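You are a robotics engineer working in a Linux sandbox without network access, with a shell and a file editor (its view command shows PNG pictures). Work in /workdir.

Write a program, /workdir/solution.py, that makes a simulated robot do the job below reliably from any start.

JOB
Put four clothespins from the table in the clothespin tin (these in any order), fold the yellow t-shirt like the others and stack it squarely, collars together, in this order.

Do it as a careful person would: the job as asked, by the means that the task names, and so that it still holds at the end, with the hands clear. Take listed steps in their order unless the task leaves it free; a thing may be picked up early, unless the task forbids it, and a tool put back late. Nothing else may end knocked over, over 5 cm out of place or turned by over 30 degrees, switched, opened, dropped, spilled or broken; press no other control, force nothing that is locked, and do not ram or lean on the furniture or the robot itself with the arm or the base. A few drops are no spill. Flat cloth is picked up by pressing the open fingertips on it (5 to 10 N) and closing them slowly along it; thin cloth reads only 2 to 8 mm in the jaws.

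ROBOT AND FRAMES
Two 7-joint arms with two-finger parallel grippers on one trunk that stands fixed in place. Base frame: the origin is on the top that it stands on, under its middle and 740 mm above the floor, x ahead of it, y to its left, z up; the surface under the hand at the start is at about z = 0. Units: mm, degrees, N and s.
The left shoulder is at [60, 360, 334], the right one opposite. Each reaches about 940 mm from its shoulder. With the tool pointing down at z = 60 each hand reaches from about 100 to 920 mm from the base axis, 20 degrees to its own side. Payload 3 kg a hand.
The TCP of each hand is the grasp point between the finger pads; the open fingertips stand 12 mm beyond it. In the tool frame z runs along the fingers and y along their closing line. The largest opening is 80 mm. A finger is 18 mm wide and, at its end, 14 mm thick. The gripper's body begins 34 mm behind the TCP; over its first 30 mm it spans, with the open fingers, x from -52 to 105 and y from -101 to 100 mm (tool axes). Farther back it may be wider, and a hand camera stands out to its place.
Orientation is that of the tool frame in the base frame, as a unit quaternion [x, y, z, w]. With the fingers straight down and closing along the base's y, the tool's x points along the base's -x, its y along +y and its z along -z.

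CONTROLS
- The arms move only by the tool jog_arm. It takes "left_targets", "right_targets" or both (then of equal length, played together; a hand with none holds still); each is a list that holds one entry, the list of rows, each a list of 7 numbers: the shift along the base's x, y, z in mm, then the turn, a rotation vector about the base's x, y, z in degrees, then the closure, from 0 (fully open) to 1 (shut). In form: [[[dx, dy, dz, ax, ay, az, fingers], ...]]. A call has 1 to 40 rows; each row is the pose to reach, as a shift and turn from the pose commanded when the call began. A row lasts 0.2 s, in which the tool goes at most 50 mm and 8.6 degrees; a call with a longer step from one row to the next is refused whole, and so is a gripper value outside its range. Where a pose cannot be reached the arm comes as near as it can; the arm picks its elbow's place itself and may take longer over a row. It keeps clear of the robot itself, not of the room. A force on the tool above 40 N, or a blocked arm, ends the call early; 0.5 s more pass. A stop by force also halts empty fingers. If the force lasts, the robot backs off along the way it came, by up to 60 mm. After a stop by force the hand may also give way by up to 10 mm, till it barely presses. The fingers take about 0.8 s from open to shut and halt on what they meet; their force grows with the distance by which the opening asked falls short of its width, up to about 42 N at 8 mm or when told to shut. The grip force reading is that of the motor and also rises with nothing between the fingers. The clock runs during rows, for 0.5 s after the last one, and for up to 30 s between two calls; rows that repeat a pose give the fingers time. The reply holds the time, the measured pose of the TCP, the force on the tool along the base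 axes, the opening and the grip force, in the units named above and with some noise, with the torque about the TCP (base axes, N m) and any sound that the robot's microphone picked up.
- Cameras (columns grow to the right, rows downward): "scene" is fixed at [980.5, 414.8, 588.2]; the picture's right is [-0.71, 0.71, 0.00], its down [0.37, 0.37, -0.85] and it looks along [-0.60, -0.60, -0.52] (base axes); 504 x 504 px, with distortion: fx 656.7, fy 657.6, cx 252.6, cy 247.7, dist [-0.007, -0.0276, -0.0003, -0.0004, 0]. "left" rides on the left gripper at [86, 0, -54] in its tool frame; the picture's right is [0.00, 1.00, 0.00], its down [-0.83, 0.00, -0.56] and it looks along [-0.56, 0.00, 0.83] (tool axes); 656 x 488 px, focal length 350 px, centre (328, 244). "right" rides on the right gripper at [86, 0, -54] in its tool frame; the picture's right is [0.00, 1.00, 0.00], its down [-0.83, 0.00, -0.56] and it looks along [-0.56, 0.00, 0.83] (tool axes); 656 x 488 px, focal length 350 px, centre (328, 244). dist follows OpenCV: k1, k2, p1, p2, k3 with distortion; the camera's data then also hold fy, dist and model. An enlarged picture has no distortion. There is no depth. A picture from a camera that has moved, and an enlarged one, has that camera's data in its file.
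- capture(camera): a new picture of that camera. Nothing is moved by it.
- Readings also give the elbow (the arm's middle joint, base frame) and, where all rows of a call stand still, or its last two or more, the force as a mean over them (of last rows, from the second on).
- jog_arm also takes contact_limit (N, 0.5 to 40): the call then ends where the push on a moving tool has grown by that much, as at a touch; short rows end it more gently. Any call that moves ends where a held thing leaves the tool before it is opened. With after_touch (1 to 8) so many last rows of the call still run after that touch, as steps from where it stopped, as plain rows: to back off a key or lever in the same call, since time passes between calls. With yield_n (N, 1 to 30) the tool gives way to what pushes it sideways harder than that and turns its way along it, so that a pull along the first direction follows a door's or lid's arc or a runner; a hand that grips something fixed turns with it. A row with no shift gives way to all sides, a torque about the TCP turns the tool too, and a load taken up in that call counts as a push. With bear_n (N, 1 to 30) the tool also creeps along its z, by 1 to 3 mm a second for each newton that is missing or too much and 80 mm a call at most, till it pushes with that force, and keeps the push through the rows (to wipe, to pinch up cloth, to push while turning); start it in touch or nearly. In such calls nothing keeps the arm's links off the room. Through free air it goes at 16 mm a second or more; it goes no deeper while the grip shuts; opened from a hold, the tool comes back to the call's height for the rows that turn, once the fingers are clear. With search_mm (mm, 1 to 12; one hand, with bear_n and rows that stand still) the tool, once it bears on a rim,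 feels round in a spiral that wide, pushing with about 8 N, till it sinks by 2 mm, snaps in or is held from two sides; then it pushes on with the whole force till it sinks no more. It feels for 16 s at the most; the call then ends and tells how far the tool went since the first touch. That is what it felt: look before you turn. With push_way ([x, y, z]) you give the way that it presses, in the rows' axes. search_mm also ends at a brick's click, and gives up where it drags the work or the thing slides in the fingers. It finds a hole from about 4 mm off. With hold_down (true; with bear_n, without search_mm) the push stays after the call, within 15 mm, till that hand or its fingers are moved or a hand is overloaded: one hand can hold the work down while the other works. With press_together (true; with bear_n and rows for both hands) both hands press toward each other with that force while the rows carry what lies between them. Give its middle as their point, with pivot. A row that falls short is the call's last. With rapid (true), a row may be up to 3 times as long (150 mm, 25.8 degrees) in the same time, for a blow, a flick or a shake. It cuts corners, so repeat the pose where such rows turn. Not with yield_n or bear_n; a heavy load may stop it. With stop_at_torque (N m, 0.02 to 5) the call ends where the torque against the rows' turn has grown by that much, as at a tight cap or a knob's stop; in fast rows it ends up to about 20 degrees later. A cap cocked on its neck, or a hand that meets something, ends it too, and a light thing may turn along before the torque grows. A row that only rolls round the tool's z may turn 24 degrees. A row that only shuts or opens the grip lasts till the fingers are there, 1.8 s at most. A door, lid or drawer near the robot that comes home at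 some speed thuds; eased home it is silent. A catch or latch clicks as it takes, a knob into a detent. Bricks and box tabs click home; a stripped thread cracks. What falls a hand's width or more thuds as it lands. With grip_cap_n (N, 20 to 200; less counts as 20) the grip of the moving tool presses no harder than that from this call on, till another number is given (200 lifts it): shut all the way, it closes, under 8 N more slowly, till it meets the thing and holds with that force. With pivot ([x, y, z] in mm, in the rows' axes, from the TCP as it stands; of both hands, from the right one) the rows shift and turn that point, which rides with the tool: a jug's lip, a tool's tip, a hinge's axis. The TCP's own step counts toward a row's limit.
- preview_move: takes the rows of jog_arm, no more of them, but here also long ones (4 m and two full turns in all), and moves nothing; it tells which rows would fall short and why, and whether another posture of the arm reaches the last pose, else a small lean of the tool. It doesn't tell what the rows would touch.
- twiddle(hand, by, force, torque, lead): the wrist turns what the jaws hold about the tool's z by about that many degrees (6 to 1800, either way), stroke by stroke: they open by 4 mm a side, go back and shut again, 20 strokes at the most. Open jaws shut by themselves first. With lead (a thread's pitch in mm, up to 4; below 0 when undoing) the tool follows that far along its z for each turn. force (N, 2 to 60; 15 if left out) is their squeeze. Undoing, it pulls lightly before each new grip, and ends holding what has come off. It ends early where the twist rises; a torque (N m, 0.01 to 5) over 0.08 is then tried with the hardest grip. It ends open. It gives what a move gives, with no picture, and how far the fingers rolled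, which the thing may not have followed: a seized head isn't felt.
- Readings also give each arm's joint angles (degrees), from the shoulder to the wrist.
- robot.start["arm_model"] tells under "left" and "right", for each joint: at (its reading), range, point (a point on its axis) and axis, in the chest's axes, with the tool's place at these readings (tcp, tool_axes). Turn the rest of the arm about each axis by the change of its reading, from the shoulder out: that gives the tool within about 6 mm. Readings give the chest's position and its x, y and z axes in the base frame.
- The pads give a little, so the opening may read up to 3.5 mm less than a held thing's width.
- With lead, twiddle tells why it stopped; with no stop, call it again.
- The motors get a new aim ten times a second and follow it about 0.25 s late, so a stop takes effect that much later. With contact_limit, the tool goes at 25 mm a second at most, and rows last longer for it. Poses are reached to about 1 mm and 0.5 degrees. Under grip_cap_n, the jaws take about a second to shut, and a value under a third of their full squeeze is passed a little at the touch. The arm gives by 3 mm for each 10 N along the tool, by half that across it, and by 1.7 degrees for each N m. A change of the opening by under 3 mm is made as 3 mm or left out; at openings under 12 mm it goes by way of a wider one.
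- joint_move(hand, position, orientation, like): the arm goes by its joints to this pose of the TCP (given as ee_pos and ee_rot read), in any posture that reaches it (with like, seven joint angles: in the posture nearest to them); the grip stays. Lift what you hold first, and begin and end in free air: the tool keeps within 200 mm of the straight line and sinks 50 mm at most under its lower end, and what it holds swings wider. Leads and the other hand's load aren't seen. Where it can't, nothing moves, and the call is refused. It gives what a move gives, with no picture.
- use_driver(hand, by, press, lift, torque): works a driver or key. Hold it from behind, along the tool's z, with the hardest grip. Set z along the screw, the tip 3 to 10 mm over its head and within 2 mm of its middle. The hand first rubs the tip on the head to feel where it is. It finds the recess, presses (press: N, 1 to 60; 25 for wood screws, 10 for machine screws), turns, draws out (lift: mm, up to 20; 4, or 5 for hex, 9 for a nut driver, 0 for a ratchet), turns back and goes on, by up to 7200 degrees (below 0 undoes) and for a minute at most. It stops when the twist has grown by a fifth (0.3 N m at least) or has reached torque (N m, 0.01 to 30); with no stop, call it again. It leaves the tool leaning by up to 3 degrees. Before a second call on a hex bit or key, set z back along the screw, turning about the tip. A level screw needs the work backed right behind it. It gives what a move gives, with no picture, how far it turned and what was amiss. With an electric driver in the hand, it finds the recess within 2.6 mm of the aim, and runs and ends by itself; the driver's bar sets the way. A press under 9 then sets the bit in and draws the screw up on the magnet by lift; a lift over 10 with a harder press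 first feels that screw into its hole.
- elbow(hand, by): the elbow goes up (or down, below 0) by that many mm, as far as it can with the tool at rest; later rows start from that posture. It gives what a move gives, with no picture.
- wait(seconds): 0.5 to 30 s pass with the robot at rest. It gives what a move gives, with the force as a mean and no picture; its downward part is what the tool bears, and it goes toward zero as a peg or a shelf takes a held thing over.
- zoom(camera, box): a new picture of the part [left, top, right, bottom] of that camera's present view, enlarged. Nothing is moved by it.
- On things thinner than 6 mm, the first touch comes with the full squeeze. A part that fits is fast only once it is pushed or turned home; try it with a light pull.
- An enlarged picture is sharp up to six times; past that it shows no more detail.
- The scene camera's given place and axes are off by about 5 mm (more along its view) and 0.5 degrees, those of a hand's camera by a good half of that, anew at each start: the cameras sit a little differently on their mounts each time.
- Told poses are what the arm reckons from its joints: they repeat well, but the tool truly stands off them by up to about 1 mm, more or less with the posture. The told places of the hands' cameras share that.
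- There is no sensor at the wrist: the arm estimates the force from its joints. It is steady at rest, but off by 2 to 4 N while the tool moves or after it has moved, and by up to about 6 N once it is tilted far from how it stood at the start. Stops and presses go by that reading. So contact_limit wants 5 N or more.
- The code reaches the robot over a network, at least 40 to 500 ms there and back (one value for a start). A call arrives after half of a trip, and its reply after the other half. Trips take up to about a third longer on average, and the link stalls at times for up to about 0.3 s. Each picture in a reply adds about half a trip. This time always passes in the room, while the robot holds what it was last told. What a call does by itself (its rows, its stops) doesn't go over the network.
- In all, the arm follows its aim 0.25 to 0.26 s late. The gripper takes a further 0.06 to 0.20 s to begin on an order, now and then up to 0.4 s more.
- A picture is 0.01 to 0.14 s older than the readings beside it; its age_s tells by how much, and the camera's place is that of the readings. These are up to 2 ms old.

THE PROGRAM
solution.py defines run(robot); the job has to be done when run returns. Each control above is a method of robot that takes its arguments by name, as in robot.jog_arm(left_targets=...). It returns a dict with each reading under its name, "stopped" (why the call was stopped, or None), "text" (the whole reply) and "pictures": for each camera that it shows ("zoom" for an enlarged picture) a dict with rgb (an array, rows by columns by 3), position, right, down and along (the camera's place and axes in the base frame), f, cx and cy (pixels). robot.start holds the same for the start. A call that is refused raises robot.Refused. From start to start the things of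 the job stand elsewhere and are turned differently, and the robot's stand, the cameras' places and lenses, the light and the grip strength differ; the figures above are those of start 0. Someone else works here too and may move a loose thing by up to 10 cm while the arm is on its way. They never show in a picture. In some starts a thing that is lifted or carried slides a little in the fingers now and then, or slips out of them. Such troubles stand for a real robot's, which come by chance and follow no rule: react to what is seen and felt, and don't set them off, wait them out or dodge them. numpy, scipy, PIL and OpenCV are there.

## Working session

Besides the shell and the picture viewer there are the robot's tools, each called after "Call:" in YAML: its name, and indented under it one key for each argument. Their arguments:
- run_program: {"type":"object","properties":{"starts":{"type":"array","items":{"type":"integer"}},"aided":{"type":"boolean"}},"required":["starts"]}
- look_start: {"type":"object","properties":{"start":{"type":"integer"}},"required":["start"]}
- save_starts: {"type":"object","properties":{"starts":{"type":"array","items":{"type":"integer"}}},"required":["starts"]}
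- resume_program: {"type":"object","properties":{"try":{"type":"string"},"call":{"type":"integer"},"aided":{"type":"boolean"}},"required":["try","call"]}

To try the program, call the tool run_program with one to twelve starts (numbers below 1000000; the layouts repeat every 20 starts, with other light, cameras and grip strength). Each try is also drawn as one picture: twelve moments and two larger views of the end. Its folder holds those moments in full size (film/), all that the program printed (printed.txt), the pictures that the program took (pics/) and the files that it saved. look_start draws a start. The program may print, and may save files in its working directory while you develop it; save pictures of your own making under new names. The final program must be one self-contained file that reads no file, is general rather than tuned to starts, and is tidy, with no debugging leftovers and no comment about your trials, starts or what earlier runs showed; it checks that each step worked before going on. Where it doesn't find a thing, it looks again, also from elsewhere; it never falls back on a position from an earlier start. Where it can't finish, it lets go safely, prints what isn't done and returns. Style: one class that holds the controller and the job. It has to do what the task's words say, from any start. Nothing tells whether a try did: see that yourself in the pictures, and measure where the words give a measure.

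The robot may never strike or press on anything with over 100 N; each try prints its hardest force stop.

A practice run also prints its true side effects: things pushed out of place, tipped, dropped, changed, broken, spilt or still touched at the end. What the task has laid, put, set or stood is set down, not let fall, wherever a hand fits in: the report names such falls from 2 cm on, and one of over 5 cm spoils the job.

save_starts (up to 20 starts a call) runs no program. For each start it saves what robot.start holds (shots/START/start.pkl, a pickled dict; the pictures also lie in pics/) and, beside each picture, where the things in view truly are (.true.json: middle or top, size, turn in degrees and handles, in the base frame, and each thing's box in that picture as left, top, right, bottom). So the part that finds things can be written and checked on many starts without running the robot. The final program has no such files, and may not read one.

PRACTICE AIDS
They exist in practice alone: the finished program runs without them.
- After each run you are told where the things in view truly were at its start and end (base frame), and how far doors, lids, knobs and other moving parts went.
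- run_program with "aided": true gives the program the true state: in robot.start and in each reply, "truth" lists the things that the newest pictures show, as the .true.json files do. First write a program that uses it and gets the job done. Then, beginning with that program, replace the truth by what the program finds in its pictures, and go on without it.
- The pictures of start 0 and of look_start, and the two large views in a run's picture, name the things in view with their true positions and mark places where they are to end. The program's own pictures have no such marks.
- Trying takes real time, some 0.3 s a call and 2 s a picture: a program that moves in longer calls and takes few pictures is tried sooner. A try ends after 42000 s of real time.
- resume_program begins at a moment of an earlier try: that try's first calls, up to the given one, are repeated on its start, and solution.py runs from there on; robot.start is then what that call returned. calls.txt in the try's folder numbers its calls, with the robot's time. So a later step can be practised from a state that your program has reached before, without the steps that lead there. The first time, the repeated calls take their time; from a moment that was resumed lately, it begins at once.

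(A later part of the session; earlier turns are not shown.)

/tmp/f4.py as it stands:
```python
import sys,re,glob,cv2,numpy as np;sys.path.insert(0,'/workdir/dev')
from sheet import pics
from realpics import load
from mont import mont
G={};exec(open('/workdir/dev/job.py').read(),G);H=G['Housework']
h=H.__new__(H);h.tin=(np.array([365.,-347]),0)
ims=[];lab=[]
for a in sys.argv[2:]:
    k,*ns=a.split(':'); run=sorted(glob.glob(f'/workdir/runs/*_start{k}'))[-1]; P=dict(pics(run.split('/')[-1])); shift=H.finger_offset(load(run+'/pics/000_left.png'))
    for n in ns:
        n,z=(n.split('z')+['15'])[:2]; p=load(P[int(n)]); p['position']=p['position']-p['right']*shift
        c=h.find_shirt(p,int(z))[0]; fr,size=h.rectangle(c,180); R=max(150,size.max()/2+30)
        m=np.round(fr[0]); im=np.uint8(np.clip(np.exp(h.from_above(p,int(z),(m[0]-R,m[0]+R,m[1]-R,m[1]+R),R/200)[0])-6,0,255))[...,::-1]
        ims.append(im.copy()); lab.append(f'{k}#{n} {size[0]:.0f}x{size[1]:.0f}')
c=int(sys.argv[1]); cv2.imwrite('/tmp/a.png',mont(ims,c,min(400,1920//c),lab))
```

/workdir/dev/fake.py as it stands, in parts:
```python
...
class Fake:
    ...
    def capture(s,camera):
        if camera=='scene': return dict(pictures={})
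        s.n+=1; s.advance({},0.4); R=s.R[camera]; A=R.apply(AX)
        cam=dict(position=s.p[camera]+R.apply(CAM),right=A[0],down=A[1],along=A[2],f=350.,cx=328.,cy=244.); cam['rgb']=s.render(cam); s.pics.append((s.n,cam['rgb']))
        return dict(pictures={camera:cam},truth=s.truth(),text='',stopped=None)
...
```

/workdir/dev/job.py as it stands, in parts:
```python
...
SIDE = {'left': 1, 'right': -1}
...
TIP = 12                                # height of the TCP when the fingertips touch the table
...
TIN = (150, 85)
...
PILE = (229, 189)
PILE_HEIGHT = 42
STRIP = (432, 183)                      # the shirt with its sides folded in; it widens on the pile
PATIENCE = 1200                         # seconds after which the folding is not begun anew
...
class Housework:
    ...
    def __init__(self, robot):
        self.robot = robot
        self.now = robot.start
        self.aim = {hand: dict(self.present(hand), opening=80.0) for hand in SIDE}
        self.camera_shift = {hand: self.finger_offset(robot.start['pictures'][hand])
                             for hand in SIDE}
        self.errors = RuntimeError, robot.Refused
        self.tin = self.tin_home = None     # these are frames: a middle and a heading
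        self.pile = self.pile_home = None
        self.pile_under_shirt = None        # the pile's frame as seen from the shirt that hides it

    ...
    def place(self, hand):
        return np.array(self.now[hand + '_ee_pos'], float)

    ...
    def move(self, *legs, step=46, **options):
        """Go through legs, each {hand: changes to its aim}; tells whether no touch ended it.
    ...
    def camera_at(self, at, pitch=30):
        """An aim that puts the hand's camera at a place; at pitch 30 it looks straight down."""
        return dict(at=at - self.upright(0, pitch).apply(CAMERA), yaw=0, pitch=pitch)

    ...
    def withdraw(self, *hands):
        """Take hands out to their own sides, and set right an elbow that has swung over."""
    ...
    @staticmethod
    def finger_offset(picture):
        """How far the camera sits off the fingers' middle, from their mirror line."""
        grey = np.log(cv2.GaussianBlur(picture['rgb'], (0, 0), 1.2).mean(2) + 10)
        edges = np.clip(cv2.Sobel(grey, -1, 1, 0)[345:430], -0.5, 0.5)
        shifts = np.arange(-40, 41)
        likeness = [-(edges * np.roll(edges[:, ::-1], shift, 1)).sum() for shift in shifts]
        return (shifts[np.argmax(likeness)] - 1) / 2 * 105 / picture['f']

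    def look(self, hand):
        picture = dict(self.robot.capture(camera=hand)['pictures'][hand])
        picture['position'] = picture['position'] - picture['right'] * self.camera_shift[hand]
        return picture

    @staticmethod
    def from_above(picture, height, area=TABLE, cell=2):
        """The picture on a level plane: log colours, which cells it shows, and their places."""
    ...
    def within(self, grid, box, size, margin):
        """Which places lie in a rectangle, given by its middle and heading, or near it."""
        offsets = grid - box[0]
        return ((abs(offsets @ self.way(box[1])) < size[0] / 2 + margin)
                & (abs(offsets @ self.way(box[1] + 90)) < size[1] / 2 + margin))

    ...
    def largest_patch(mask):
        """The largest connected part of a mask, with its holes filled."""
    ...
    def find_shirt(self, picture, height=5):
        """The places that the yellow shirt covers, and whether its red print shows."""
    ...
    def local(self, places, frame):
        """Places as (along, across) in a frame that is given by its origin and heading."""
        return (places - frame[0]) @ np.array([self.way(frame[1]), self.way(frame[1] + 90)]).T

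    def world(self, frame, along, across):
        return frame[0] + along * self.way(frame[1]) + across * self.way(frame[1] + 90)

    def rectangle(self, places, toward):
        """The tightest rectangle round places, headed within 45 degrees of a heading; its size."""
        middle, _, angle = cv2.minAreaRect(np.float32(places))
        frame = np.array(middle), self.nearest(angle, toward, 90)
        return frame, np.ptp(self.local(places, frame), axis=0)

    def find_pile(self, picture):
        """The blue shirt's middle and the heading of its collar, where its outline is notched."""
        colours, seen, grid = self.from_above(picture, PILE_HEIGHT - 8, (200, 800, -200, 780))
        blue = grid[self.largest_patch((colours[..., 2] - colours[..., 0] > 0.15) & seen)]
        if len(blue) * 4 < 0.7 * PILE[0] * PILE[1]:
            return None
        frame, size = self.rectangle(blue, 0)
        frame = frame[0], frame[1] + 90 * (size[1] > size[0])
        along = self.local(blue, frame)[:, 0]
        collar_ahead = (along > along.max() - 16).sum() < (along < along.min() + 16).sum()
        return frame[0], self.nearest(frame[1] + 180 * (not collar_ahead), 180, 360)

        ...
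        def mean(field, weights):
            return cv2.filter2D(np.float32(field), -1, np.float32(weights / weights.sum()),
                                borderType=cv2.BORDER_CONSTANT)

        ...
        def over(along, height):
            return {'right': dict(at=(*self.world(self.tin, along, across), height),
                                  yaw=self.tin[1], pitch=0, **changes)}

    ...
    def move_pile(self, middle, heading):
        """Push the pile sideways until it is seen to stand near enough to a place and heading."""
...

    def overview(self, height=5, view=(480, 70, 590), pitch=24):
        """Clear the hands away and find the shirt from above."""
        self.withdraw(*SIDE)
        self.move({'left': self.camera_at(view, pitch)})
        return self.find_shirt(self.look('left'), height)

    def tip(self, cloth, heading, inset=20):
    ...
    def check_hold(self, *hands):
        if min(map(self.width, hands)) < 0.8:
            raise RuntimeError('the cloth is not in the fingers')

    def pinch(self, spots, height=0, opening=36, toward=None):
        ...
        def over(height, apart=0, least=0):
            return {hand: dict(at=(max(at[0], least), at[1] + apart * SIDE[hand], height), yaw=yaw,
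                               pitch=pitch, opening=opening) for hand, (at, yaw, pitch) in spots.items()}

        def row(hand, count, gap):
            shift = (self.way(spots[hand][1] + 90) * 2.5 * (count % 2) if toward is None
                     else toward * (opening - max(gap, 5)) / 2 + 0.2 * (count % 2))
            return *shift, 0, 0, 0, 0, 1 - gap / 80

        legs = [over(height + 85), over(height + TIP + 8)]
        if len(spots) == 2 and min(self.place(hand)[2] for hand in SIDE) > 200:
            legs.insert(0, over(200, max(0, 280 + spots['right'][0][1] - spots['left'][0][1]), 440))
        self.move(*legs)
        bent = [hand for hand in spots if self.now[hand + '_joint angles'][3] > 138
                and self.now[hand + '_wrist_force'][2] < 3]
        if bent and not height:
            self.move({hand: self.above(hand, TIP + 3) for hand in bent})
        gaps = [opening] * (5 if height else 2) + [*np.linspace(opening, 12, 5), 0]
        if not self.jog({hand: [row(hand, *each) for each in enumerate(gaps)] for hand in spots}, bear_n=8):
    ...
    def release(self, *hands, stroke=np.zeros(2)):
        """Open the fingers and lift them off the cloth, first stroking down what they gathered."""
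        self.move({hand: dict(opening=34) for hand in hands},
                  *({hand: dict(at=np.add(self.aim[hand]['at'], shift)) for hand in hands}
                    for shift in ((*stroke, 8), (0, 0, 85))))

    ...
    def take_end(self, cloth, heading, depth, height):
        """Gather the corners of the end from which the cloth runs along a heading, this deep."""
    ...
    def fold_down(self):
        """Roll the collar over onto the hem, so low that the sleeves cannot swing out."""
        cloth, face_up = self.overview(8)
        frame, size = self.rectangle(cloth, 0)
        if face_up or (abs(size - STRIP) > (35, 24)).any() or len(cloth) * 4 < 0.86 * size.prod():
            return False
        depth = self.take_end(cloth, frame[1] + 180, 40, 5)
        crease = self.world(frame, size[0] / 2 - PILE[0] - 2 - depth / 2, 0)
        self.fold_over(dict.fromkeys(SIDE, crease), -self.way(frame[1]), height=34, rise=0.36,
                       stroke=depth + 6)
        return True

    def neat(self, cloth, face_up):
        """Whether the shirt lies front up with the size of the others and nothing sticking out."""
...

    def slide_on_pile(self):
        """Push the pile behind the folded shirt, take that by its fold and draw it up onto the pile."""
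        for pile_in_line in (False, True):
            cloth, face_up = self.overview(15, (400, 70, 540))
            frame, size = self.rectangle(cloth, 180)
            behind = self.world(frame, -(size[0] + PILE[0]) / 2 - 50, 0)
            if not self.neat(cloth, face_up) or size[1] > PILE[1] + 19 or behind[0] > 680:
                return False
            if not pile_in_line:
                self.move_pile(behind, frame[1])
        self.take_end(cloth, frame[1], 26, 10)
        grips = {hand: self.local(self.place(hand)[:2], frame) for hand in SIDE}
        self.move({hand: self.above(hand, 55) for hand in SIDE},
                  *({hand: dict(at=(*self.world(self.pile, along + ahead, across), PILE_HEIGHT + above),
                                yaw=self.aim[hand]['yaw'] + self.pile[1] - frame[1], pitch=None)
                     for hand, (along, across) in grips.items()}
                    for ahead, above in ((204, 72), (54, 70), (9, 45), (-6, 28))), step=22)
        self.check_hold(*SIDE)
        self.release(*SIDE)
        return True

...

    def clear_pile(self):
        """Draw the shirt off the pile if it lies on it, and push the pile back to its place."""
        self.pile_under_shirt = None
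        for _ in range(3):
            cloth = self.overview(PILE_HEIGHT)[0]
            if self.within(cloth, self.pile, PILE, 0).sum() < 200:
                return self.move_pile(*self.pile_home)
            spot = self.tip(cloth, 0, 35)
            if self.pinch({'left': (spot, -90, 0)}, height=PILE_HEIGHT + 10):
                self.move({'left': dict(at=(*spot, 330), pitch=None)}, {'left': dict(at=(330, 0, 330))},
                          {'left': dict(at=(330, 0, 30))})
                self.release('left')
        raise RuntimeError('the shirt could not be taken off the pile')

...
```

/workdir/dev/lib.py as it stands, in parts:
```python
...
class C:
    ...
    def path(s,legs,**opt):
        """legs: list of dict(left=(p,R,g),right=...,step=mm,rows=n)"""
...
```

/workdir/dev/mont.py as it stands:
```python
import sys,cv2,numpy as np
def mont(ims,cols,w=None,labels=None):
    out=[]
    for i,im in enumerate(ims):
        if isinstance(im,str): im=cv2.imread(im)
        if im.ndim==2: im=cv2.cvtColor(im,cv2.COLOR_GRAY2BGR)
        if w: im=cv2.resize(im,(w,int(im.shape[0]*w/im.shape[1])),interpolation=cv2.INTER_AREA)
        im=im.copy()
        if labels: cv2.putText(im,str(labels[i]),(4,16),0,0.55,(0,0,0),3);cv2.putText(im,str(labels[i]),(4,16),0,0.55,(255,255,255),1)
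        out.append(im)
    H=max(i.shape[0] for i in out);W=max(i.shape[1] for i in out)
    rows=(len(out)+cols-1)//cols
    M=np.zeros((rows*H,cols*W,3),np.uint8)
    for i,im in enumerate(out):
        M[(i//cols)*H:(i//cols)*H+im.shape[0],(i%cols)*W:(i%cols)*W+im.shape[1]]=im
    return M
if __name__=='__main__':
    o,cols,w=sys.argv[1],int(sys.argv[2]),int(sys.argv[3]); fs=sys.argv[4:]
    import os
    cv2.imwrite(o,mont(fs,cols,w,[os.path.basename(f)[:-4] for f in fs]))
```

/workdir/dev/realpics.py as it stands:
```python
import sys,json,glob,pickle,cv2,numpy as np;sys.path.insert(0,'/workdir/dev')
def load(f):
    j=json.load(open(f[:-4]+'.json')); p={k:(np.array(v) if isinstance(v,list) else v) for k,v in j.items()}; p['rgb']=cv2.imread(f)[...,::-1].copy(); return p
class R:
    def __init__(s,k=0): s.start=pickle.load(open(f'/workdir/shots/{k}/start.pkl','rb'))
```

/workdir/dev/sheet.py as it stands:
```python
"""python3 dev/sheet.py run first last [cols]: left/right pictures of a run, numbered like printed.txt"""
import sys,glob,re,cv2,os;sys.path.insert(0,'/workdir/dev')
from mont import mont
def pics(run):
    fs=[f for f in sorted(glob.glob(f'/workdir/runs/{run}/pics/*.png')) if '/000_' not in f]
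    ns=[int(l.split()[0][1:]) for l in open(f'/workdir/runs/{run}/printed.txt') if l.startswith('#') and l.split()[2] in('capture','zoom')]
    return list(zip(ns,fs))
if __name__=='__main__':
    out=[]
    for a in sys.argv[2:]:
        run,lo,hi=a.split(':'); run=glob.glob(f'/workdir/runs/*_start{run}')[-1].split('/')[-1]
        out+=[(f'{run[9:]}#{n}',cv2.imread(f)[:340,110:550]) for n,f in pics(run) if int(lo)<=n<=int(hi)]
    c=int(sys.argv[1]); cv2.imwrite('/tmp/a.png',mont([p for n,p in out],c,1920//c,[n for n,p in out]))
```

View /tmp/a.png

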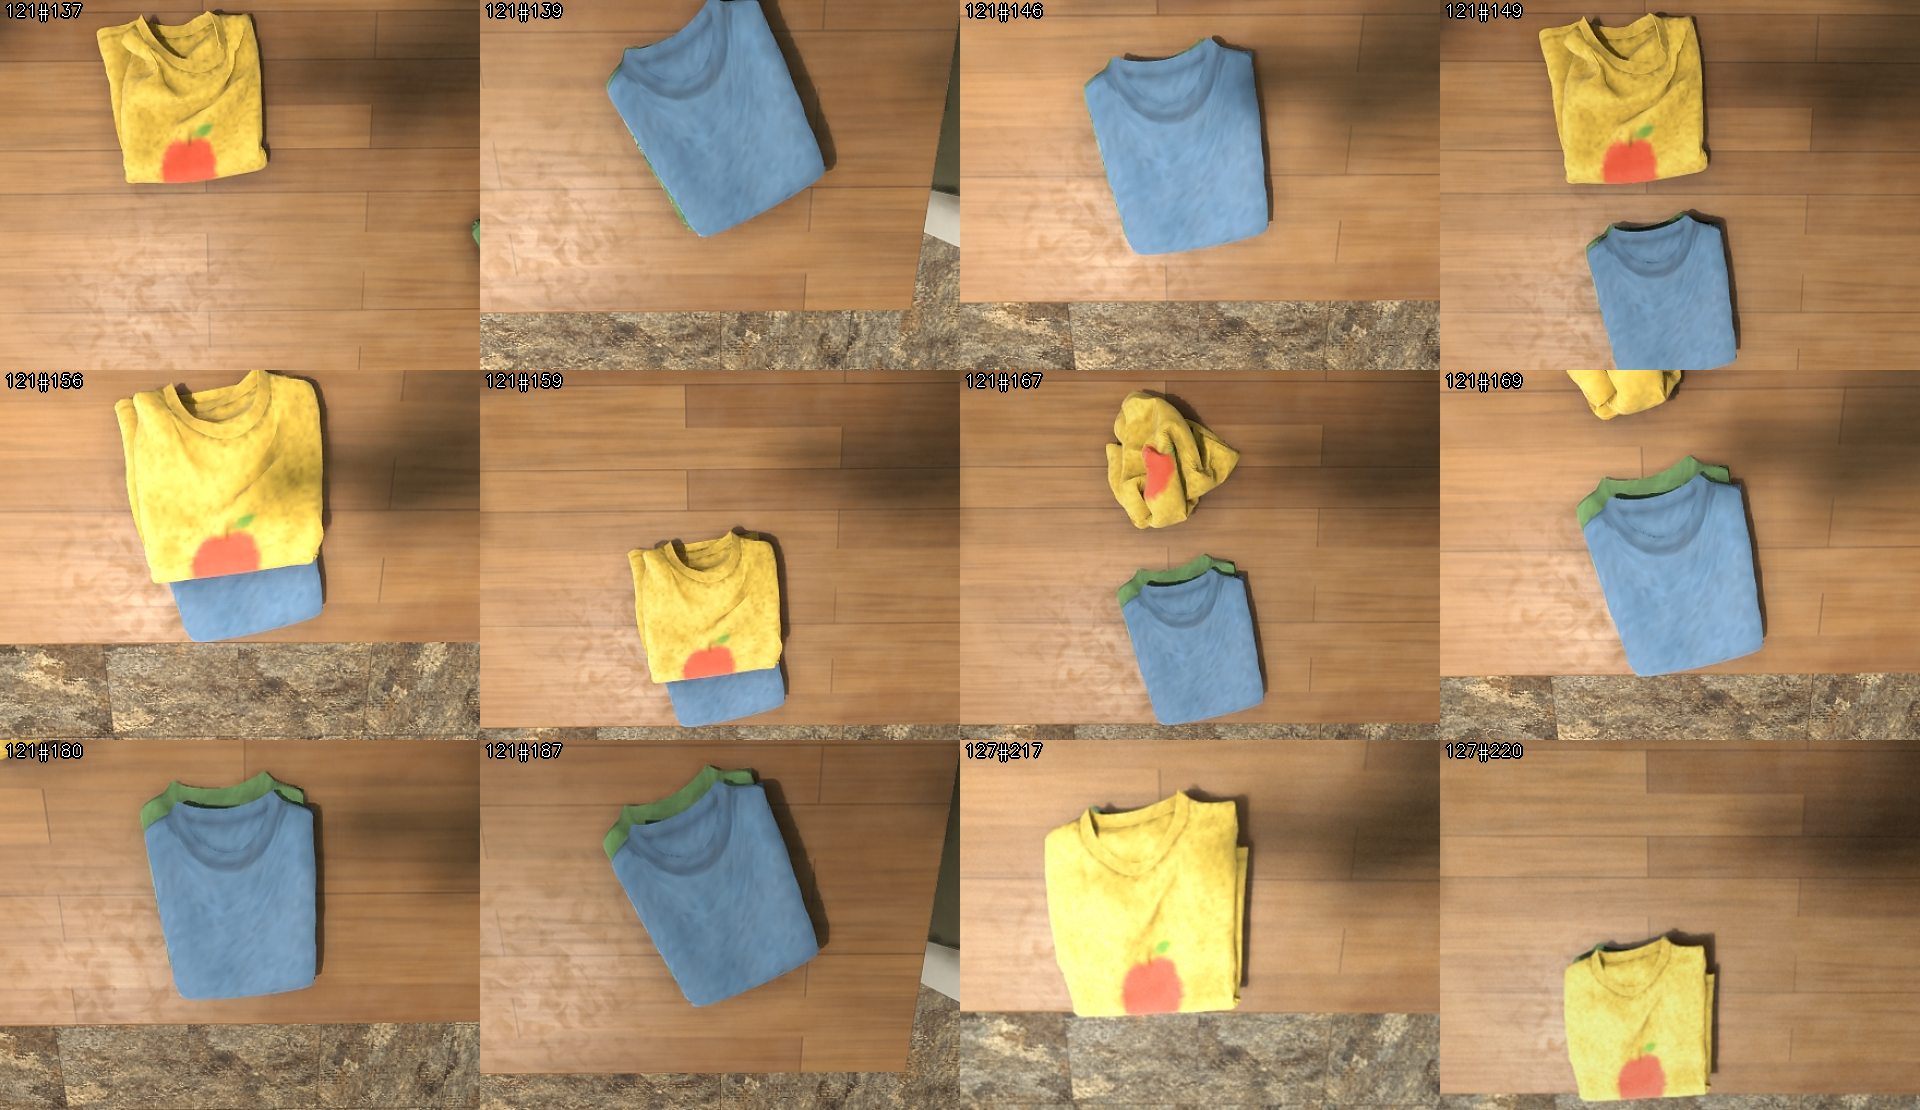

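```bash
cd /workdir; for k in 121 127 129 130 131 138; do echo == $k; grep -E '^#[0-9]+ (withdraw)' runs/016_start$k/printed.txt | python3 -c "
import sys,re
o=[]
for l in sys.stdin:
    n=l.split()[0]
    s=''
    for h,j in re.findall(r' ([LR])\[.*?j\[(.*?)\]',l):
        j=[float(x) for x in j.split()]; s+=f'{h}{j[0]:.0f}/{j[2]:.0f}'
    o.append(n+('J' if 'joint_move' in l else '')+':'+s)
print(' '.join(o))
"; done; grep -E '^#(18[6-9]|19[0-3]) ' runs/016_start130/printed.txt | cut -c1-420; grep -h -i 'lean' runs/01[2-6]_*/printed.txt | cut -c1-400
```

```text
== 121
#57:R-17/14 #83:L-26/23R-27/24 #93:L-117/117R-29/26 #94J:L-1/-2 #95J:R-1/-2 #104:L-26/23R7/-10 #113:L-115/116R-4/2 #114J:L-1/-1 #121:L0/-3R-4/2 #128:L10/-12R0/-3 #135:L3/-6R3/-6 #147:L-1/-1 #154:L-15/12R-1/-2 #157:L-17/14 #164:L-34/31 #165J:L-1/-2 #170:L-2/-1 #178:R-1/-2 #188:L-3/1 #209:L-44/40R-8/5 #210J:L-1/-2 #220:L-26/24R-10/8 #229:L-39/36R-6/3 #230J:L-1/-2 #237:L-1/-2R-4/1 #244:L7/-10R1/-4 #251:L-7/5R8/-10 #263:L-11/8 #270:L-30/27R6/-9 #271J:L-1/-2 #276:L-2/-1 #288:R5/-7 #306:L-3/1R-63/59 #307J:R-0/-2
== 127
#79:R-67/62 #80J:R-1/-2 #106:L-29/26R-9/6 #107J:L-1/-2 #116:L-9/6R-12/10 #140:L-47/44R-20/18 #141J:L-1/-2 #151:L-10/7R-24/22 #161:L-33/30R-13/10 #162J:L-1/-2 #172:L-4/1R-1/-2 #179:L-4/2R-2/-1 #186:L4/-6R1/-4 #193:L-17/14R11/-13 #207:L-17/14 #214:L-38/35R7/-10 #215J:L-1/-2 #218:L-2/-1 #225:L-17/14 #230:L-24/21 #238:R4/-6 #252:L-26/23 #283:L-72/66R-15/13 #284J:L-1/-2 #295:L-26/23R-19/17 #306:L-27/25R-31/28 #307J:R-1/-2
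== 129
#57:R-16/14 #83:L-43/40R-24/21 #84J:L-1/-2 #93:L-25/22R-35/32 #94J:R-1/-2 #104:L-110/112R3/-6 #105J:L-1/-1 #113:L-24/21R-4/1 #120:L-25/22R-1/-2 #127:L-16/14R1/-4 #140:L-23/20R5/-8 #152:L-17/14 #159:L-24/21R-0/-2 #164:L-27/24 #170:R-0/-3 #188:L-24/21R-16/12
== 130
#66:R-7/4 #87:L-30/27R-13/10 #88J:L-1/-2 #97:L-27/24R-17/14 #107:L-57/54R-6/3 #108J:L-1/-2 #118:L-4/2R-5/2 #123:L1/-4R-18/15 #128:L6/-9R-35/32 #129J:R-1/-2 #134:L8/-11R-13/10 #153:L-18/15R-18/15 #163:L-65/60R-20/18 #164J:L-1/-2 #173:L-2/-1R-16/13 #180:L-0/-2R-14/11 #187:L7/-10R-10/7 #194:L1/-4R-1/-2 #206:L-1/-2 #213:L-23/20R-3/0 #218:L-26/23 #224:R-1/-2 #242:L-30/27R-44/41 #243J:L-1/-2 #244J:R-1/-2
== 131
#66:R-7/5 #87:L-19/16R-11/8 #97:L-20/17R-14/11 #106:L-27/24R-6/3 #113:L-33/30R-8/5 #114J:L-1/-2 #121:L7/-9R-3/0 #128:L-6/3R8/-11 #140:L-5/2 #147:L-33/30R6/-9 #148J:L-1/-2 #153:L-2/-1 #159:R3/-6 #177:L-1/-2R-65/60 #178J:R-1/-2
== 138
#57:R-19/16 #88:L-40/37R-35/32 #89J:L-1/-2 #90J:R-1/-2 #99:L-8/5R-4/2 #123:L-47/44R-11/8 #124J:L-1/-2 #134:L-8/5R-15/13 #144:L-6/3R-8/5 #151:L-5/2R-7/4 #158:L1/-4R-4/1 #165:L-10/7R6/-8 #181:L-5/2 #188:L-34/31R-1/-1 #189J:L-1/-2 #194:L-2/-1 #200:R-1/-2 #222:L-1/-2R-38/34 #223J:R-1/-2
#186 release jog_arm real55 t=412.6 4r  L[286. -35. 112.] w34.0 F[-1. -0. -1.] j[ 30.  10.  29. 146. -13.  25.  70.] R[614. -20. 110.] w34.0 F[1. 1. 2.] j[ 18.  35.  15. 104. -12.  42.  38.]  stops so far: 3, the hardest at 83 N
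#187 withdraw jog_arm real16 t=415.5 11r  L[480. 380. 269.] w34.0 F[-0.  0. -1.] j[  7. -18. -10. 148.  -4.  50. -60.] R[ 480. -379.  269.] w34.0 F[0. 2. 0.] j[-10. -18.   7. 148.   3.  50. -65.]  stops so far: 3, the hardest at 83 N
#188 overview jog_arm real13 t=418.7 9r  L[537.  70. 506.] w34.0 F[-1.  1. -2.] j[ 19.  18.  10.  67.  10. 116.  32.]  stops so far: 3, the hardest at 83 N
#189 overview capture real1 
#190 pinch jog_arm real28 t=423.2 18r  L[678.  81.  25.] w48.8 F[-1.  1. -1.] j[ 14.  49.  11.  94. -14.  38. -58.] R[676. -65.  26.] w47.2 F[1. 0. 1.] j[ 13.  50.  14.  92. -17.  40. -54.]  the left forearm leant on something, up to 8 N | stops so far: 3, the hardest at 83 N
#191 pinch jog_arm real87 t=426.0 11r {'bear_n': 8} L[658.  80.  17.] w4.0 F[ 2. -0.  7.] j[ 14.  47.  11.  99. -14.  35. -56.] R[656. -66.  18.] w4.3 F[3. 1. 8.] j[ 13.  48.  14.  97. -18.  37. -52.]  stops so far: 3, the hardest at 83 N
#192 fold_over jog_arm real145 t=429.8 16r  L[236.  69.  30.] w4.0 F[0. 1. 1.] j[ 45.  16.   6. 162. -32.   3.  -8.] R[247. -77.  31.] w4.0 F[1. 1. 2.] j[ 40.  15.   7. 162. -36.   4.  -6.]  stops so far: 3, the hardest at 83 N
#193 release jog_arm real103 t=431.8 4r  L[238.  69. 118.] w34.0 F[-2.  0. -2.] j[ 33.  -7.  29. 166.  11.  21. -40.] R[249. -78. 118.] w34.0 F[0. 1. 1.] j[ 29.  -8.  30. 167.  12.  20. -42.]  stops so far: 3, the hardest at 83 N
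#190 pinch jog_arm real28 t=423.2 18r  L[678.  81.  25.] w48.8 F[-1.  1. -1.] j[ 14.  49.  11.  94. -14.  38. -58.] R[676. -65.  26.] w47.2 F[1. 0. 1.] j[ 13.  50.  14.  92. -17.  40. -54.]  the left forearm leant on something, up to 8 N | stops so far: 3, the hardest at 83 N
```

```bash
cd /workdir; grep -n -i -B3 -A2 'leant' runs/0*/printed.txt | cut -c1-400; cat dev/arm.py | head -80
```

```text
runs/010_start3/printed.txt-50-#29 overview capture real3 
runs/010_start3/printed.txt-51-PINCH ({'left': (array([616.,  93.]), np.float64(-89.87131715585645), -12), 'right': (array([616., -47.]), np.float64(90.12868284414355), -12)}, 10, 44)
runs/010_start3/printed.txt-52-#30 pinch jog_arm real18 t=328.6 18r  L[616.  93.  30.] w42.8 F[-0. -2. -2.] j[ 12.  39.  13. 114.   8.  23. -76.] R[616. -47.  30.] w42.8 F[-1. -1. -0.] j[ 30.  41.  -1. 108.  24.  27. -82.]  
runs/010_start3/printed.txt:53:#31 pinch jog_arm real80 t=331.9 6r {'bear_n': 7} L[619.  90.  15.] w1.8 F[-1. -2.  6.] j[ 12.  42.  13. 113.   8.  22. -76.] R[618. -45.  14.] w0.0 F[-1. -3.  8.] j[ 29.  43.  -0. 107.  24.  26. -82.]  the right forearm leant on something, up to 17 N
runs/010_start3/printed.txt-54-#32 release capture real11 
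runs/010_start3/printed.txt-55-#33 release capture real16 
runs/010_start3/printed.txt:56:#34 release jog_arm real54 t=335.6 3r  L[615.  89.  96.] w39.8 F[ 1. -2. -1.] j[ 11.  31.  14. 116.   8.  30. -74.] R[616. -44.  94.] w40.0 F[-1. -1. -2.] j[ 30.  33.  -1. 111.  22.  32. -80.]  the right forearm leant on something, up to 9 N
runs/010_start3/printed.txt-57-#35 pinch capture real11 
runs/010_start3/printed.txt-58-#36 pinch capture real7 
--
runs/016_start130/printed.txt-223-#188 overview jog_arm real13 t=418.7 9r  L[537.  70. 506.] w34.0 F[-1.  1. -2.] j[ 19.  18.  10.  67.  10. 116.  32.]  stops so far: 3, the hardest at 83 N
runs/016_start130/printed.txt-224-#189 overview capture real1 
runs/016_start130/printed.txt-225-SHIRT 189 t 418.7 up False rect [482.   3.] 182 [439. 187.] 0.95
runs/016_start130/printed.txt:226:#190 pinch jog_arm real28 t=423.2 18r  L[678.  81.  25.] w48.8 F[-1.  1. -1.] j[ 14.  49.  11.  94. -14.  38. -58.] R[676. -65.  26.] w47.2 F[1. 0. 1.] j[ 13.  50.  14.  92. -17.  40. -54.]  the left forearm leant on something, up to 8 N | stops so far: 3, the hardest at 83 N
runs/016_start130/printed.txt-227-#191 pinch jog_arm real87 t=426.0 11r {'bear_n': 8} L[658.  80.  17.] w4.0 F[ 2. -0.  7.] j[ 14.  47.  11.  99. -14.  35. -56.] R[656. -66.  18.] w4.3 F[3. 1. 8.] j[ 13.  48.  14.  97. -18.  37. -52.]  stops so far: 3, the hardest at 83 N
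runs/016_start130/printed.txt-228-#192 fold_over jog_arm real145 t=429.8 16r  L[236.  69.  30.] w4.0 F[0. 1. 1.] j[ 45.  16.   6. 162. -32.   3.  -8.] R[247. -77.  31.] w4.0 F[1. 1. 2.] j[ 40.  15.   7. 162. -36.   4.  -6.]  stops so far: 3, the hardest at 83 N
import numpy as np
SIDE={'left':1,'right':-1}
def nrm(v): return v/np.maximum(np.linalg.norm(v,axis=-1,keepdims=True),1e-9)
def dot(a,b): return (a*b).sum(-1,keepdims=True)
HAND_BALLS=np.array([[0,-68,-66,40],[0,-23,-66,40],[0,23,-66,40],[0,68,-66,40],[-32,0,-58,26],[88,0,-58,26],[55,0,-85,22],[0,0,-12,26],[0,0,-120,52],[0,0,-165,56],[0,0,-215,56],[0,0,-245,50]],float)
def arm(hand,p,R):
    """p (n,3), R (n,3,3) -> balls (n,k,4), slack (n,) of reach/joint limits (>0 ok)"""
    S=np.array([60,360*SIDE[hand],333.]); z=R[:,:,2]; P7=p-207*z; up=np.array([0,0,1.])
    u=nrm((P7-S)*[1,1,0])
    for _ in range(4):
        W=P7-88*u; d=np.linalg.norm(W-S,axis=1,keepdims=True); e=(W-S)/d
        n=nrm(np.cross(up,e)); v=np.cross(e,n)
        a=(326.6**2-392.8**2+d*d)/(2*d); E=S+a*e+np.sqrt(np.maximum(326.6**2-a*a,0))*v
        f=nrm(W-E); f=0.978*f+0.21*np.cross(n,f)
        k=np.cross(f,z); k=nrm(k*np.sign(dot(k,n))+0.1*n); u=nrm(np.cross(z,k))
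    j6=np.degrees(np.arctan2(dot(np.cross(f,z),k),dot(f,z)))[:,0]
    yaw=np.degrees(np.arctan2(dot(R[:,:,0],k),dot(-R[:,:,0],u)))[:,0]
    j7=(-yaw*SIDE[hand]+209+0)%360-209
    slack=np.min([d[:,0]-215,705-d[:,0],3*(j6+25),3*(170-j6),3*(112-j7),3*(j7+200)],axis=0)
    pts=[S*[1,1,0.25]+0*p,S*[1,1,0.62]+0*p,S+0*p,(S+E)/2,E,E*.75+W*.25,(E+W)/2,E*.25+W*.75,W]
    rad=[95,80,95,75,85,70,65,75,75]
    B=np.concatenate([np.stack(pts,1),p[:,None]+np.einsum('nij,kj->nki',R,HAND_BALLS[:,:3])],1)
    return np.concatenate([B,np.broadcast_to(np.r_[rad,HAND_BALLS[:,3]][None,:,None],B.shape[:2]+(1,))],2),slack,dict(E=E,j6=j6,j7=j7,d=d[:,0])
def gap(A,B):
    D=np.linalg.norm(A[:,:,None,:3]-B[:,None,:,:3],axis=-1)-A[:,:,None,3]-B[:,None,:,3]
    return D.min((1,2))
```

```bash
cd /workdir; for r in runs/01[236]_*; do grep -E "^#[0-9]+ (pinch|fold_over) jog" $r/printed.txt | python3 -c "
import sys,re,numpy as np
for l in sys.stdin:
    m=re.findall(r' ([LR])\[(.*?)\].*?j\[(.*?)\]',l)
    if len(m)==2:
        P=[np.array([float(x) for x in a[1].split()]) for a in m]; J=[np.array([float(x) for x in a[2].split()]) for a in m]
        d=np.linalg.norm(P[0]-P[1])
        if d<175 and 'bear' not in l and P[0][0]>560: print('$r'[5:],l.split()[0],round(d),P[0].astype(int),J[0].astype(int),J[1].astype(int),'LEAN' if 'leant' in l else '')
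"; done
```

```text
012_start60 #172 147 [677  90  27] [  7  49  19  95 -22  40 -55] [ 18  49  10  92 -11  39 -56] 
012_start61 #113 146 [690  76  28] [  4  53  24  89 -28  44 -50] [ 20  50   5  90  -6  41 -62] 
012_start64 #116 145 [694  76  27] [  7  53  20  89 -24  43 -49] [ 19  52   6  86  -7  43 -66] 
012_start64 #119 146 [688  77  28] [  6  52  21  90 -24  42 -49] [ 19  51   7  87  -8  42 -65] 
012_start64 #190 147 [690  97  28] [  5  51  20  92 -24  41 -52] [ 20  52   8  86  -9  43 -61] 
012_start64 #193 145 [684  96  27] [  5  50  20  94 -24  41 -51] [ 19  52   8  87  -9  42 -60] 
012_start67 #146 146 [664  98  28] [  6  47  18  99 -22  37 -56] [ 22  47   6  95  -8  38 -56] 
012_start69 #137 145 [693  65  28] [  6  54  23  87 -27  44 -50] [ 18  50   7  90  -8  40 -61] 
012_start69 #140 146 [688  66  28] [  6  53  23  89 -26  44 -50] [ 18  49   7  92  -9  40 -61] 
013_start82 #194 145 [648  85  25] [ 12  45  14 102 -17  35 -51] [ 19  47   9  97 -11  37 -60] 
013_start83 #129 146 [691  54  25] [  8  54  21  87 -25  44 -58] [ 18  47   6  97  -8  37 -54] 
013_start83 #131 147 [657  56  85] [  6  43  24  98 -23  44 -57] [ 17  36   8 107  -8  38 -53] 
013_start83 #195 145 [682  76  25] [  6  51  21  92 -25  41 -54] [ 19  48   7  94  -9  38 -56] 
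013_start83 #258 145 [678  86  25] [  4  51  22  94 -26  41 -52] [ 21  49   6  92  -7  39 -59] 
013_start83 #261 145 [675  86  25] [  4  50  22  95 -26  40 -51] [ 20  49   7  93  -8  39 -59] 
013_start83 #263 145 [628  86  97] [  1  36  26 108 -23  41 -50] [ 20  35   9 106  -8  40 -57] 
013_start83 #323 147 [680  78  25] [  6  51  21  92 -25  41 -52] [ 19  49   7  92  -9  39 -59] 
013_start83 #326 146 [677  77  26] [  6  50  20  93 -25  40 -52] [ 18  49   8  94  -9  38 -58] 
013_start88 #235 146 [659 104  25] [  3  47  21 100 -25  37 -54] [ 24  47   4  95  -5  37 -57] 
013_start93 #114 145 [674  72  24] [  8  50  19  94 -22  40 -46] [ 20  50   5  91  -7  40 -67] 
013_start93 #225 146 [666  83  26] [  6  49  20  97 -24  39 -46] [ 20  49   6  92  -8  39 -64] 
013_start93 #299 147 [687  92  26] [  4  52  22  92 -27  42 -55] [ 21  50   6  92  -7  39 -56] 
013_start96 #110 146 [674  96  24] [  4  50  21  96 -26  40 -46] [ 24  51   3  88  -3  41 -67] 
016_start121 #131 146 [636  80  24] [ 13  44  13 104 -16  34 -50] [ 21  45   6 100  -8  35 -64] 
016_start121 #247 145 [676 107  25] [  5  48  19  97 -23  38 -51] [ 22  52   6  87  -8  42 -61] 
016_start127 #189 148 [665  85  25] [  6  49  20  97 -25  40 -54] [ 21  46   6  98  -7  36 -55] 
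016_start129 #130 146 [668  88  25] [ -1  52  28  96 -34  42 -42] [ 21  50   6  91  -7  40 -65] 
016_start129 #133 146 [666  89  25] [ -1  51  27  97 -33  41 -41] [ 20  49   6  92  -8  39 -64] 
016_start129 #136 145 [661  87  25] [  0  50  27  98 -32  40 -42] [ 20  49   7  93  -9  38 -63] 
016_start130 #190 146 [678  81  25] [ 14  49  11  94 -14  38 -58] [ 13  50  14  92 -17  40 -54] LEAN
016_start131 #124 147 [691  65  26] [ 10  53  18  88 -22  43 -61] [ 17  47   8  96 -10  37 -52] 
016_start138 #161 148 [686  52  25] [ 11  53  18  88 -22  43 -59] [ 16  46   8  99 -10  36 -54] 
```

```bash
cd /workdir; python3 - <<'E'
s=open('dev/job.py').read()
def rep(a,b):
    global s
    assert s.count(a)==1,(s.count(a),a)
    s=s.replace(a,b)
rep("STRIP = (432, 183) ","STRIP = (432, 174) ")
rep("""        self.camera_shift = {hand: self.finger_offset(robot.start['pictures'][hand])
                             for hand in SIDE}
""","""        self.symmetry = {hand: self.finger_symmetry(robot.start['pictures'][hand]) for hand in SIDE}
""")
rep('''    def finger_offset(picture):
        """How far the camera sits off the fingers' middle, from their mirror line."""
        grey = np.log(cv2.GaussianBlur(picture['rgb'], (0, 0), 1.2).mean(2) + 10)
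        edges = np.clip(cv2.Sobel(grey, -1, 1, 0)[345:430], -0.5, 0.5)
        shifts = np.arange(-40, 41)
        likeness = [-(edges * np.roll(edges[:, ::-1], shift, 1)).sum() for shift in shifts]
        return (shifts[np.argmax(likeness)] - 1) / 2 * 105 / picture['f']

    def look(self, hand):
        picture = dict(self.robot.capture(camera=hand)['pictures'][hand])
        picture['position'] = picture['position'] - picture['right'] * self.camera_shift[hand]
        return picture
''','''    def finger_symmetry(picture):
        """How well the fingers match their mirror image, when that is shifted by -40 to 40 pixels."""
        grey = np.log(cv2.GaussianBlur(picture['rgb'], (0, 0), 1.2).mean(2) + 10)
        edges = np.clip(cv2.Sobel(grey, -1, 1, 0)[345:430], -0.5, 0.5)
        return np.array([-(edges * np.roll(edges[:, ::-1], shift, 1)).sum() for shift in range(-40, 41)])

    def look(self, hand):
        """A new picture, with the camera's place set right by where the fingers' middle shows."""
        picture = dict(self.robot.capture(camera=hand)['pictures'][hand])
        self.symmetry[hand] += self.finger_symmetry(picture)
        offset = (self.symmetry[hand].argmax() - 41) / 2 * 105 / picture['f']
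        picture['position'] = picture['position'] - picture['right'] * offset
        return picture
''')
rep('''    def find_pile(self, picture):
        """The blue shirt's middle and the heading of its collar, where its outline is notched."""
        colours, seen, grid = self.from_above(picture, PILE_HEIGHT - 8, (200, 800, -200, 780))
        blue = grid[self.largest_patch((colours[..., 2] - colours[..., 0] > 0.15) & seen)]
''','''    def find_blue(self, picture):
        """The places where the pile's blue shirt shows."""
        colours, seen, grid = self.from_above(picture, PILE_HEIGHT - 8, (200, 800, -200, 780))
        return grid[self.largest_patch((colours[..., 2] - colours[..., 0] > 0.15) & seen)]

    def find_pile(self, picture):
        """The blue shirt's middle and the heading of its collar, where its outline is notched."""
        blue = self.find_blue(picture)
''')
rep('''    def overview(self, height=5, view=(480, 70, 590), pitch=24):
        """Clear the hands away and find the shirt from above."""
        self.withdraw(*SIDE)
        self.move({'left': self.camera_at(view, pitch)})
        return self.find_shirt(self.look('left'), height)
''','''    def look_down(self, view, pitch):
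        """Clear the hands away and take a picture from a place over the table."""
        self.withdraw(*SIDE)
        self.move({'left': self.camera_at(view, pitch)})
        return self.look('left')

    def overview(self, height=5, view=(480, 70, 590)):
        return self.find_shirt(self.look_down(view, 24), height)
''')
rep('''        legs = [over(height + 85), over(height + TIP + 8)]
''','''        if any(self.within(at, self.tin, TIN, 50) for at, _, _ in spots.values()):
            raise RuntimeError('that part of the shirt lies too near the tin')
        legs = [over(height + TIP + above) for above in (73, 46, 27, 8)]
''')
rep("(abs(size - STRIP) > (35, 24))","(abs(size - STRIP) > (35, 28))")
rep("size[0] / 2 - PILE[0] - 2 - depth / 2","size[0] / 2 - PILE[0] - 5 - depth / 2")
a=s.index("    def slide_on_pile(self):"); b=s.index("    def clear_pile(self):")
s=s[:a]+'''    def draw_on(self, cloth, frame, height):
        """Take the shirt by its fold, where it lies this high, and draw its frame over the pile's."""
        lag = self.local(frame[0], self.pile)[0]
        self.take_end(cloth, frame[1], 26, height + 10)
        grips = {hand: self.local(self.place(hand)[:2], frame) for hand in SIDE}
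        self.move({hand: self.above(hand, height + 55) for hand in SIDE},
                  *({hand: dict(at=(*self.world(self.pile, along + ahead, across), PILE_HEIGHT + above),
                                yaw=self.aim[hand]['yaw'] + self.pile[1] - frame[1], pitch=None)
                     for hand, (along, across) in grips.items()}
                    for ahead, above in ((197, 72), (47, 70), (2, 45), (-13, 28)) if ahead < lag), step=22)
        self.check_hold(*SIDE)
        self.release(*SIDE)

    def slide_on_pile(self):
        """Push the pile behind the folded shirt and draw that up onto it."""
        for pile_in_line in (False, True):
            cloth, face_up = self.overview(15, (400, 70, 540))
            frame, size = self.rectangle(cloth, 180)
            behind = self.world(frame, -(size[0] + PILE[0]) / 2 - 50, 0)
            if not self.neat(cloth, face_up) or size[1] > PILE[1] + 14 or behind[0] > 680:
                return False
            if not pile_in_line:
                self.move_pile(behind, frame[1])
        self.draw_on(cloth, frame, 0)
        return True

    def stacked(self):
        """Whether the shirt lies neatly on the pile and along its edges.

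        Where it has dragged the pile along, the pile's far end shows, and it is drawn farther on.
        """
        for first in (True, False):
            picture = self.look_down((min(self.pile[0][0] - 40, 575), 70, 480), 16)
            cloth, face_up = self.find_shirt(picture, PILE_HEIGHT + 15)
            far_end = self.local(self.find_blue(picture), self.pile)[:, 0].min(initial=-PILE[0] / 2)
            self.pile = self.world(self.pile, far_end + PILE[0] / 2, 0), self.pile[1]
            top = self.rectangle(cloth, self.pile[1])[0]
            self.pile_under_shirt = self.local(self.pile[0], top), self.pile[1] - top[1]
            flat = self.local(cloth, self.pile)
            near, far = flat.max(0) - np.divide(PILE, 2), flat.min(0) + np.divide(PILE, 2)
            if not first or far[0] < 18:
                return self.neat(cloth, face_up) and np.abs([near, far]).max() < 22
            fold = self.local(cloth, top)[:, 0].min()
            self.draw_on(cloth, (self.world(top, fold + PILE[0] / 2, 0), top[1]), PILE_HEIGHT)

'''+s[b:]
open('dev/job.py','w').write(s)
E
sed -i "s/shift=H.finger_offset(load(run+'\/pics\/000_left.png'))/shift=(sum(H.finger_symmetry(load(f)) for f in glob.glob(run+'\/pics\/*left.png')[:5]).argmax()-41)\/2*105\/350/" /tmp/f4.py
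cat > /tmp/b1.py <<'E'
import sys,re,glob,cv2,numpy as np;sys.path.insert(0,'/workdir/dev')
from sheet import pics
from realpics import load
G={};exec(open('/workdir/dev/job.py').read(),G);H=G['Housework'];PILE=G['PILE']
h=H.__new__(H);h.tin=(np.array([365.,-347]),0)
np.set_printoptions(precision=0,suppress=True)
for k,n,pile in ((121,156,(542,55,190)),(121,273,(600,55,191)),(129,161,(597,7,180)),(130,215,(602,24,185)),(131,150,(604,-7,182)),(138,191,(603,-43,170)),(127,217,(603,16,182)),
   (121,297,(494,525,205)),(129,179,(504,515,149)),(130,233,(580,474,189)),(131,168,(555,459,165)),(138,213,(510,465,202))):
    run=glob.glob(f'/workdir/runs/016_start{k}')[0]; P=dict(pics(run.split('/')[-1]))
    sym=sum(H.finger_symmetry(load(f)) for m,f in P.items() if 'left' in f and m<=n)
    p=load(P[n]); p['position']=p['position']-p['right']*(sym.argmax()-41)/2*105/p['f']
    h.pile=np.array(pile[:2],float),pile[2]
    cloth,up=h.find_shirt(p,57); blue=h.find_blue(p)
    far_end=h.local(blue,h.pile)[:,0].min(initial=-PILE[0]/2)
    h.pile=h.world(h.pile,far_end+PILE[0]/2,0),h.pile[1]
    flat=h.local(cloth,h.pile)
    print(k,n,len(blue),'shift',round(far_end+114.5),h.pile[0],'near',flat.max(0)-np.divide(PILE,2),'far',flat.min(0)+np.divide(PILE,2))
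for run in sorted(glob.glob('/workdir/runs/01[2356]_*')):
    P=pics(run.split('/')[-1]); o=[]
    for hand in ('right','left'):
        fs=[run+f'/pics/000_{hand}.png']+[f for n,f in P if hand in f][:5]
        S=np.cumsum([H.finger_symmetry(load(f)) for f in fs],0)
        o.append(' '.join('%5.1f'%((s.argmax()-41)/2*.3) for s in S))
    print(run[14:].ljust(13),o[0],'|',o[1])
E
export OMP_NUM_THREADS=1; python3 /tmp/b1.py
```

```text
121 156 3009 shift -56 [598.  65.] near [39.  3.] far [ 77. -15.]
121 273 0 shift 0 [600.  55.] near [4. 5.] far [ 10. -12.]
129 161 147 shift -2 [600.   7.] near [3. 7.] far [14. -3.]
130 215 181 shift -6 [608.  24.] near [ 3. -1.] far [16. -2.]
131 150 15 shift -11 [615.  -7.] near [15.  9.] far [ 8. -4.]
138 191 0 shift 0 [603. -43.] near [3. 9.] far [ 9. -5.]
127 217 0 shift 0 [603.  16.] near [ 5. 10.] far [  2. -16.]
121 297 0 shift 0 [494. 525.] near [4. 6.] far [  7. -13.]
129 179 73 shift -4 [507. 513.] near [5. 9.] far [11. -5.]
130 233 224 shift -5 [585. 475.] near [ 3. -0.] far [15. -3.]
131 168 0 shift 0 [555. 459.] near [3. 9.] far [-3. -5.]
138 213 0 shift 0 [510. 465.] near [3. 9.] far [ 8. -7.]
012_start60     1.3   1.3   1.3   1.3   1.3   1.3 |  -2.2  -2.2  -2.2  -2.2  -2.2  -2.2
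012_start61    -2.2  -2.2  -2.4  -2.4  -2.4  -2.4 |   4.5   4.5   4.3   4.3   4.5   4.5
012_start64     2.2   2.2   2.2   2.4   2.4   2.4 |  -3.1  -3.1  -3.1  -3.1  -3.1  -3.1
012_start67    -2.1  -1.9  -1.9  -2.1  -2.1  -2.1 |   2.2   2.4   2.4   2.4   2.4   2.4
012_start69     2.7   0.1   0.1   0.1   0.1   0.1 |  -1.1  -1.2  -1.2  -1.2  -1.2  -1.2
012_start72    -2.1  -1.9  -1.9  -1.9  -1.9  -1.9 |  -1.6  -1.6  -1.6  -1.6  -1.6  -1.6
013_start82     4.6   5.0   4.8   4.8   4.8   5.0 |  -1.9  -1.9  -1.8  -1.8  -1.8  -1.8
013_start83    -2.5  -2.5  -2.5  -2.5  -2.5  -2.7 |  -0.8  -0.8  -0.8  -0.8  -0.8  -0.8
013_start85     3.0   3.0   3.0   3.0   3.0   3.0 |   1.2
013_start88    -3.0  -3.1  -3.1  -3.1  -3.1  -3.3 |  -1.2  -1.2  -1.2  -1.2  -1.2  -1.2
013_start93     2.7   2.5   2.5   2.5   2.5   2.5 |   3.3   3.3   3.4   3.4   3.3   3.4
013_start96    -1.3  -1.3  -1.3  -1.3  -1.3  -1.3 |   2.4   2.4   2.4   2.4   2.4   2.4
015_start100    0.3   0.3   0.3   0.3   0.1   0.1 |   1.1
015_start104   -3.6  -3.6  -3.8  -3.8  -3.8  -3.9 |  -0.1
015_start105    2.4   2.4   2.4   2.4   2.4   2.4 |   4.6
015_start108   -0.4  -0.4  -0.4  -0.4  -0.4  -0.4 |  -1.1
015_start112    1.2   1.2   1.3   1.3   1.3   1.3 |  -0.8
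015_start114    1.8   1.8   1.9   1.8   1.9   1.9 |   1.2
016_start121   -1.5  -1.5  -1.5  -1.5  -1.5  -1.5 |  -1.2  -1.2  -1.2  -1.2  -1.2  -1.2
016_start127    1.6  -3.8  -3.8  -3.8  -3.8  -3.8 |  -3.4  -3.4  -3.3  -3.3  -3.3  -3.3
016_start129    3.0   3.0   2.9   2.9   2.9   2.9 |  -0.6  -0.4  -0.4  -0.4  -0.4  -0.4
016_start130    1.5   1.5   1.5   1.5   1.5   1.5 |   0.9   0.9   0.9   0.9   0.9   0.9
016_start131   -4.2  -4.3  -4.2  -4.2  -4.2  -4.2 |   2.9   2.9   2.9   2.7   2.7   2.7
016_start138   -0.8  -0.9  -0.9  -0.9  -0.9  -0.8 |   1.2   1.2   1.2   1.2   1.2   1.2
```

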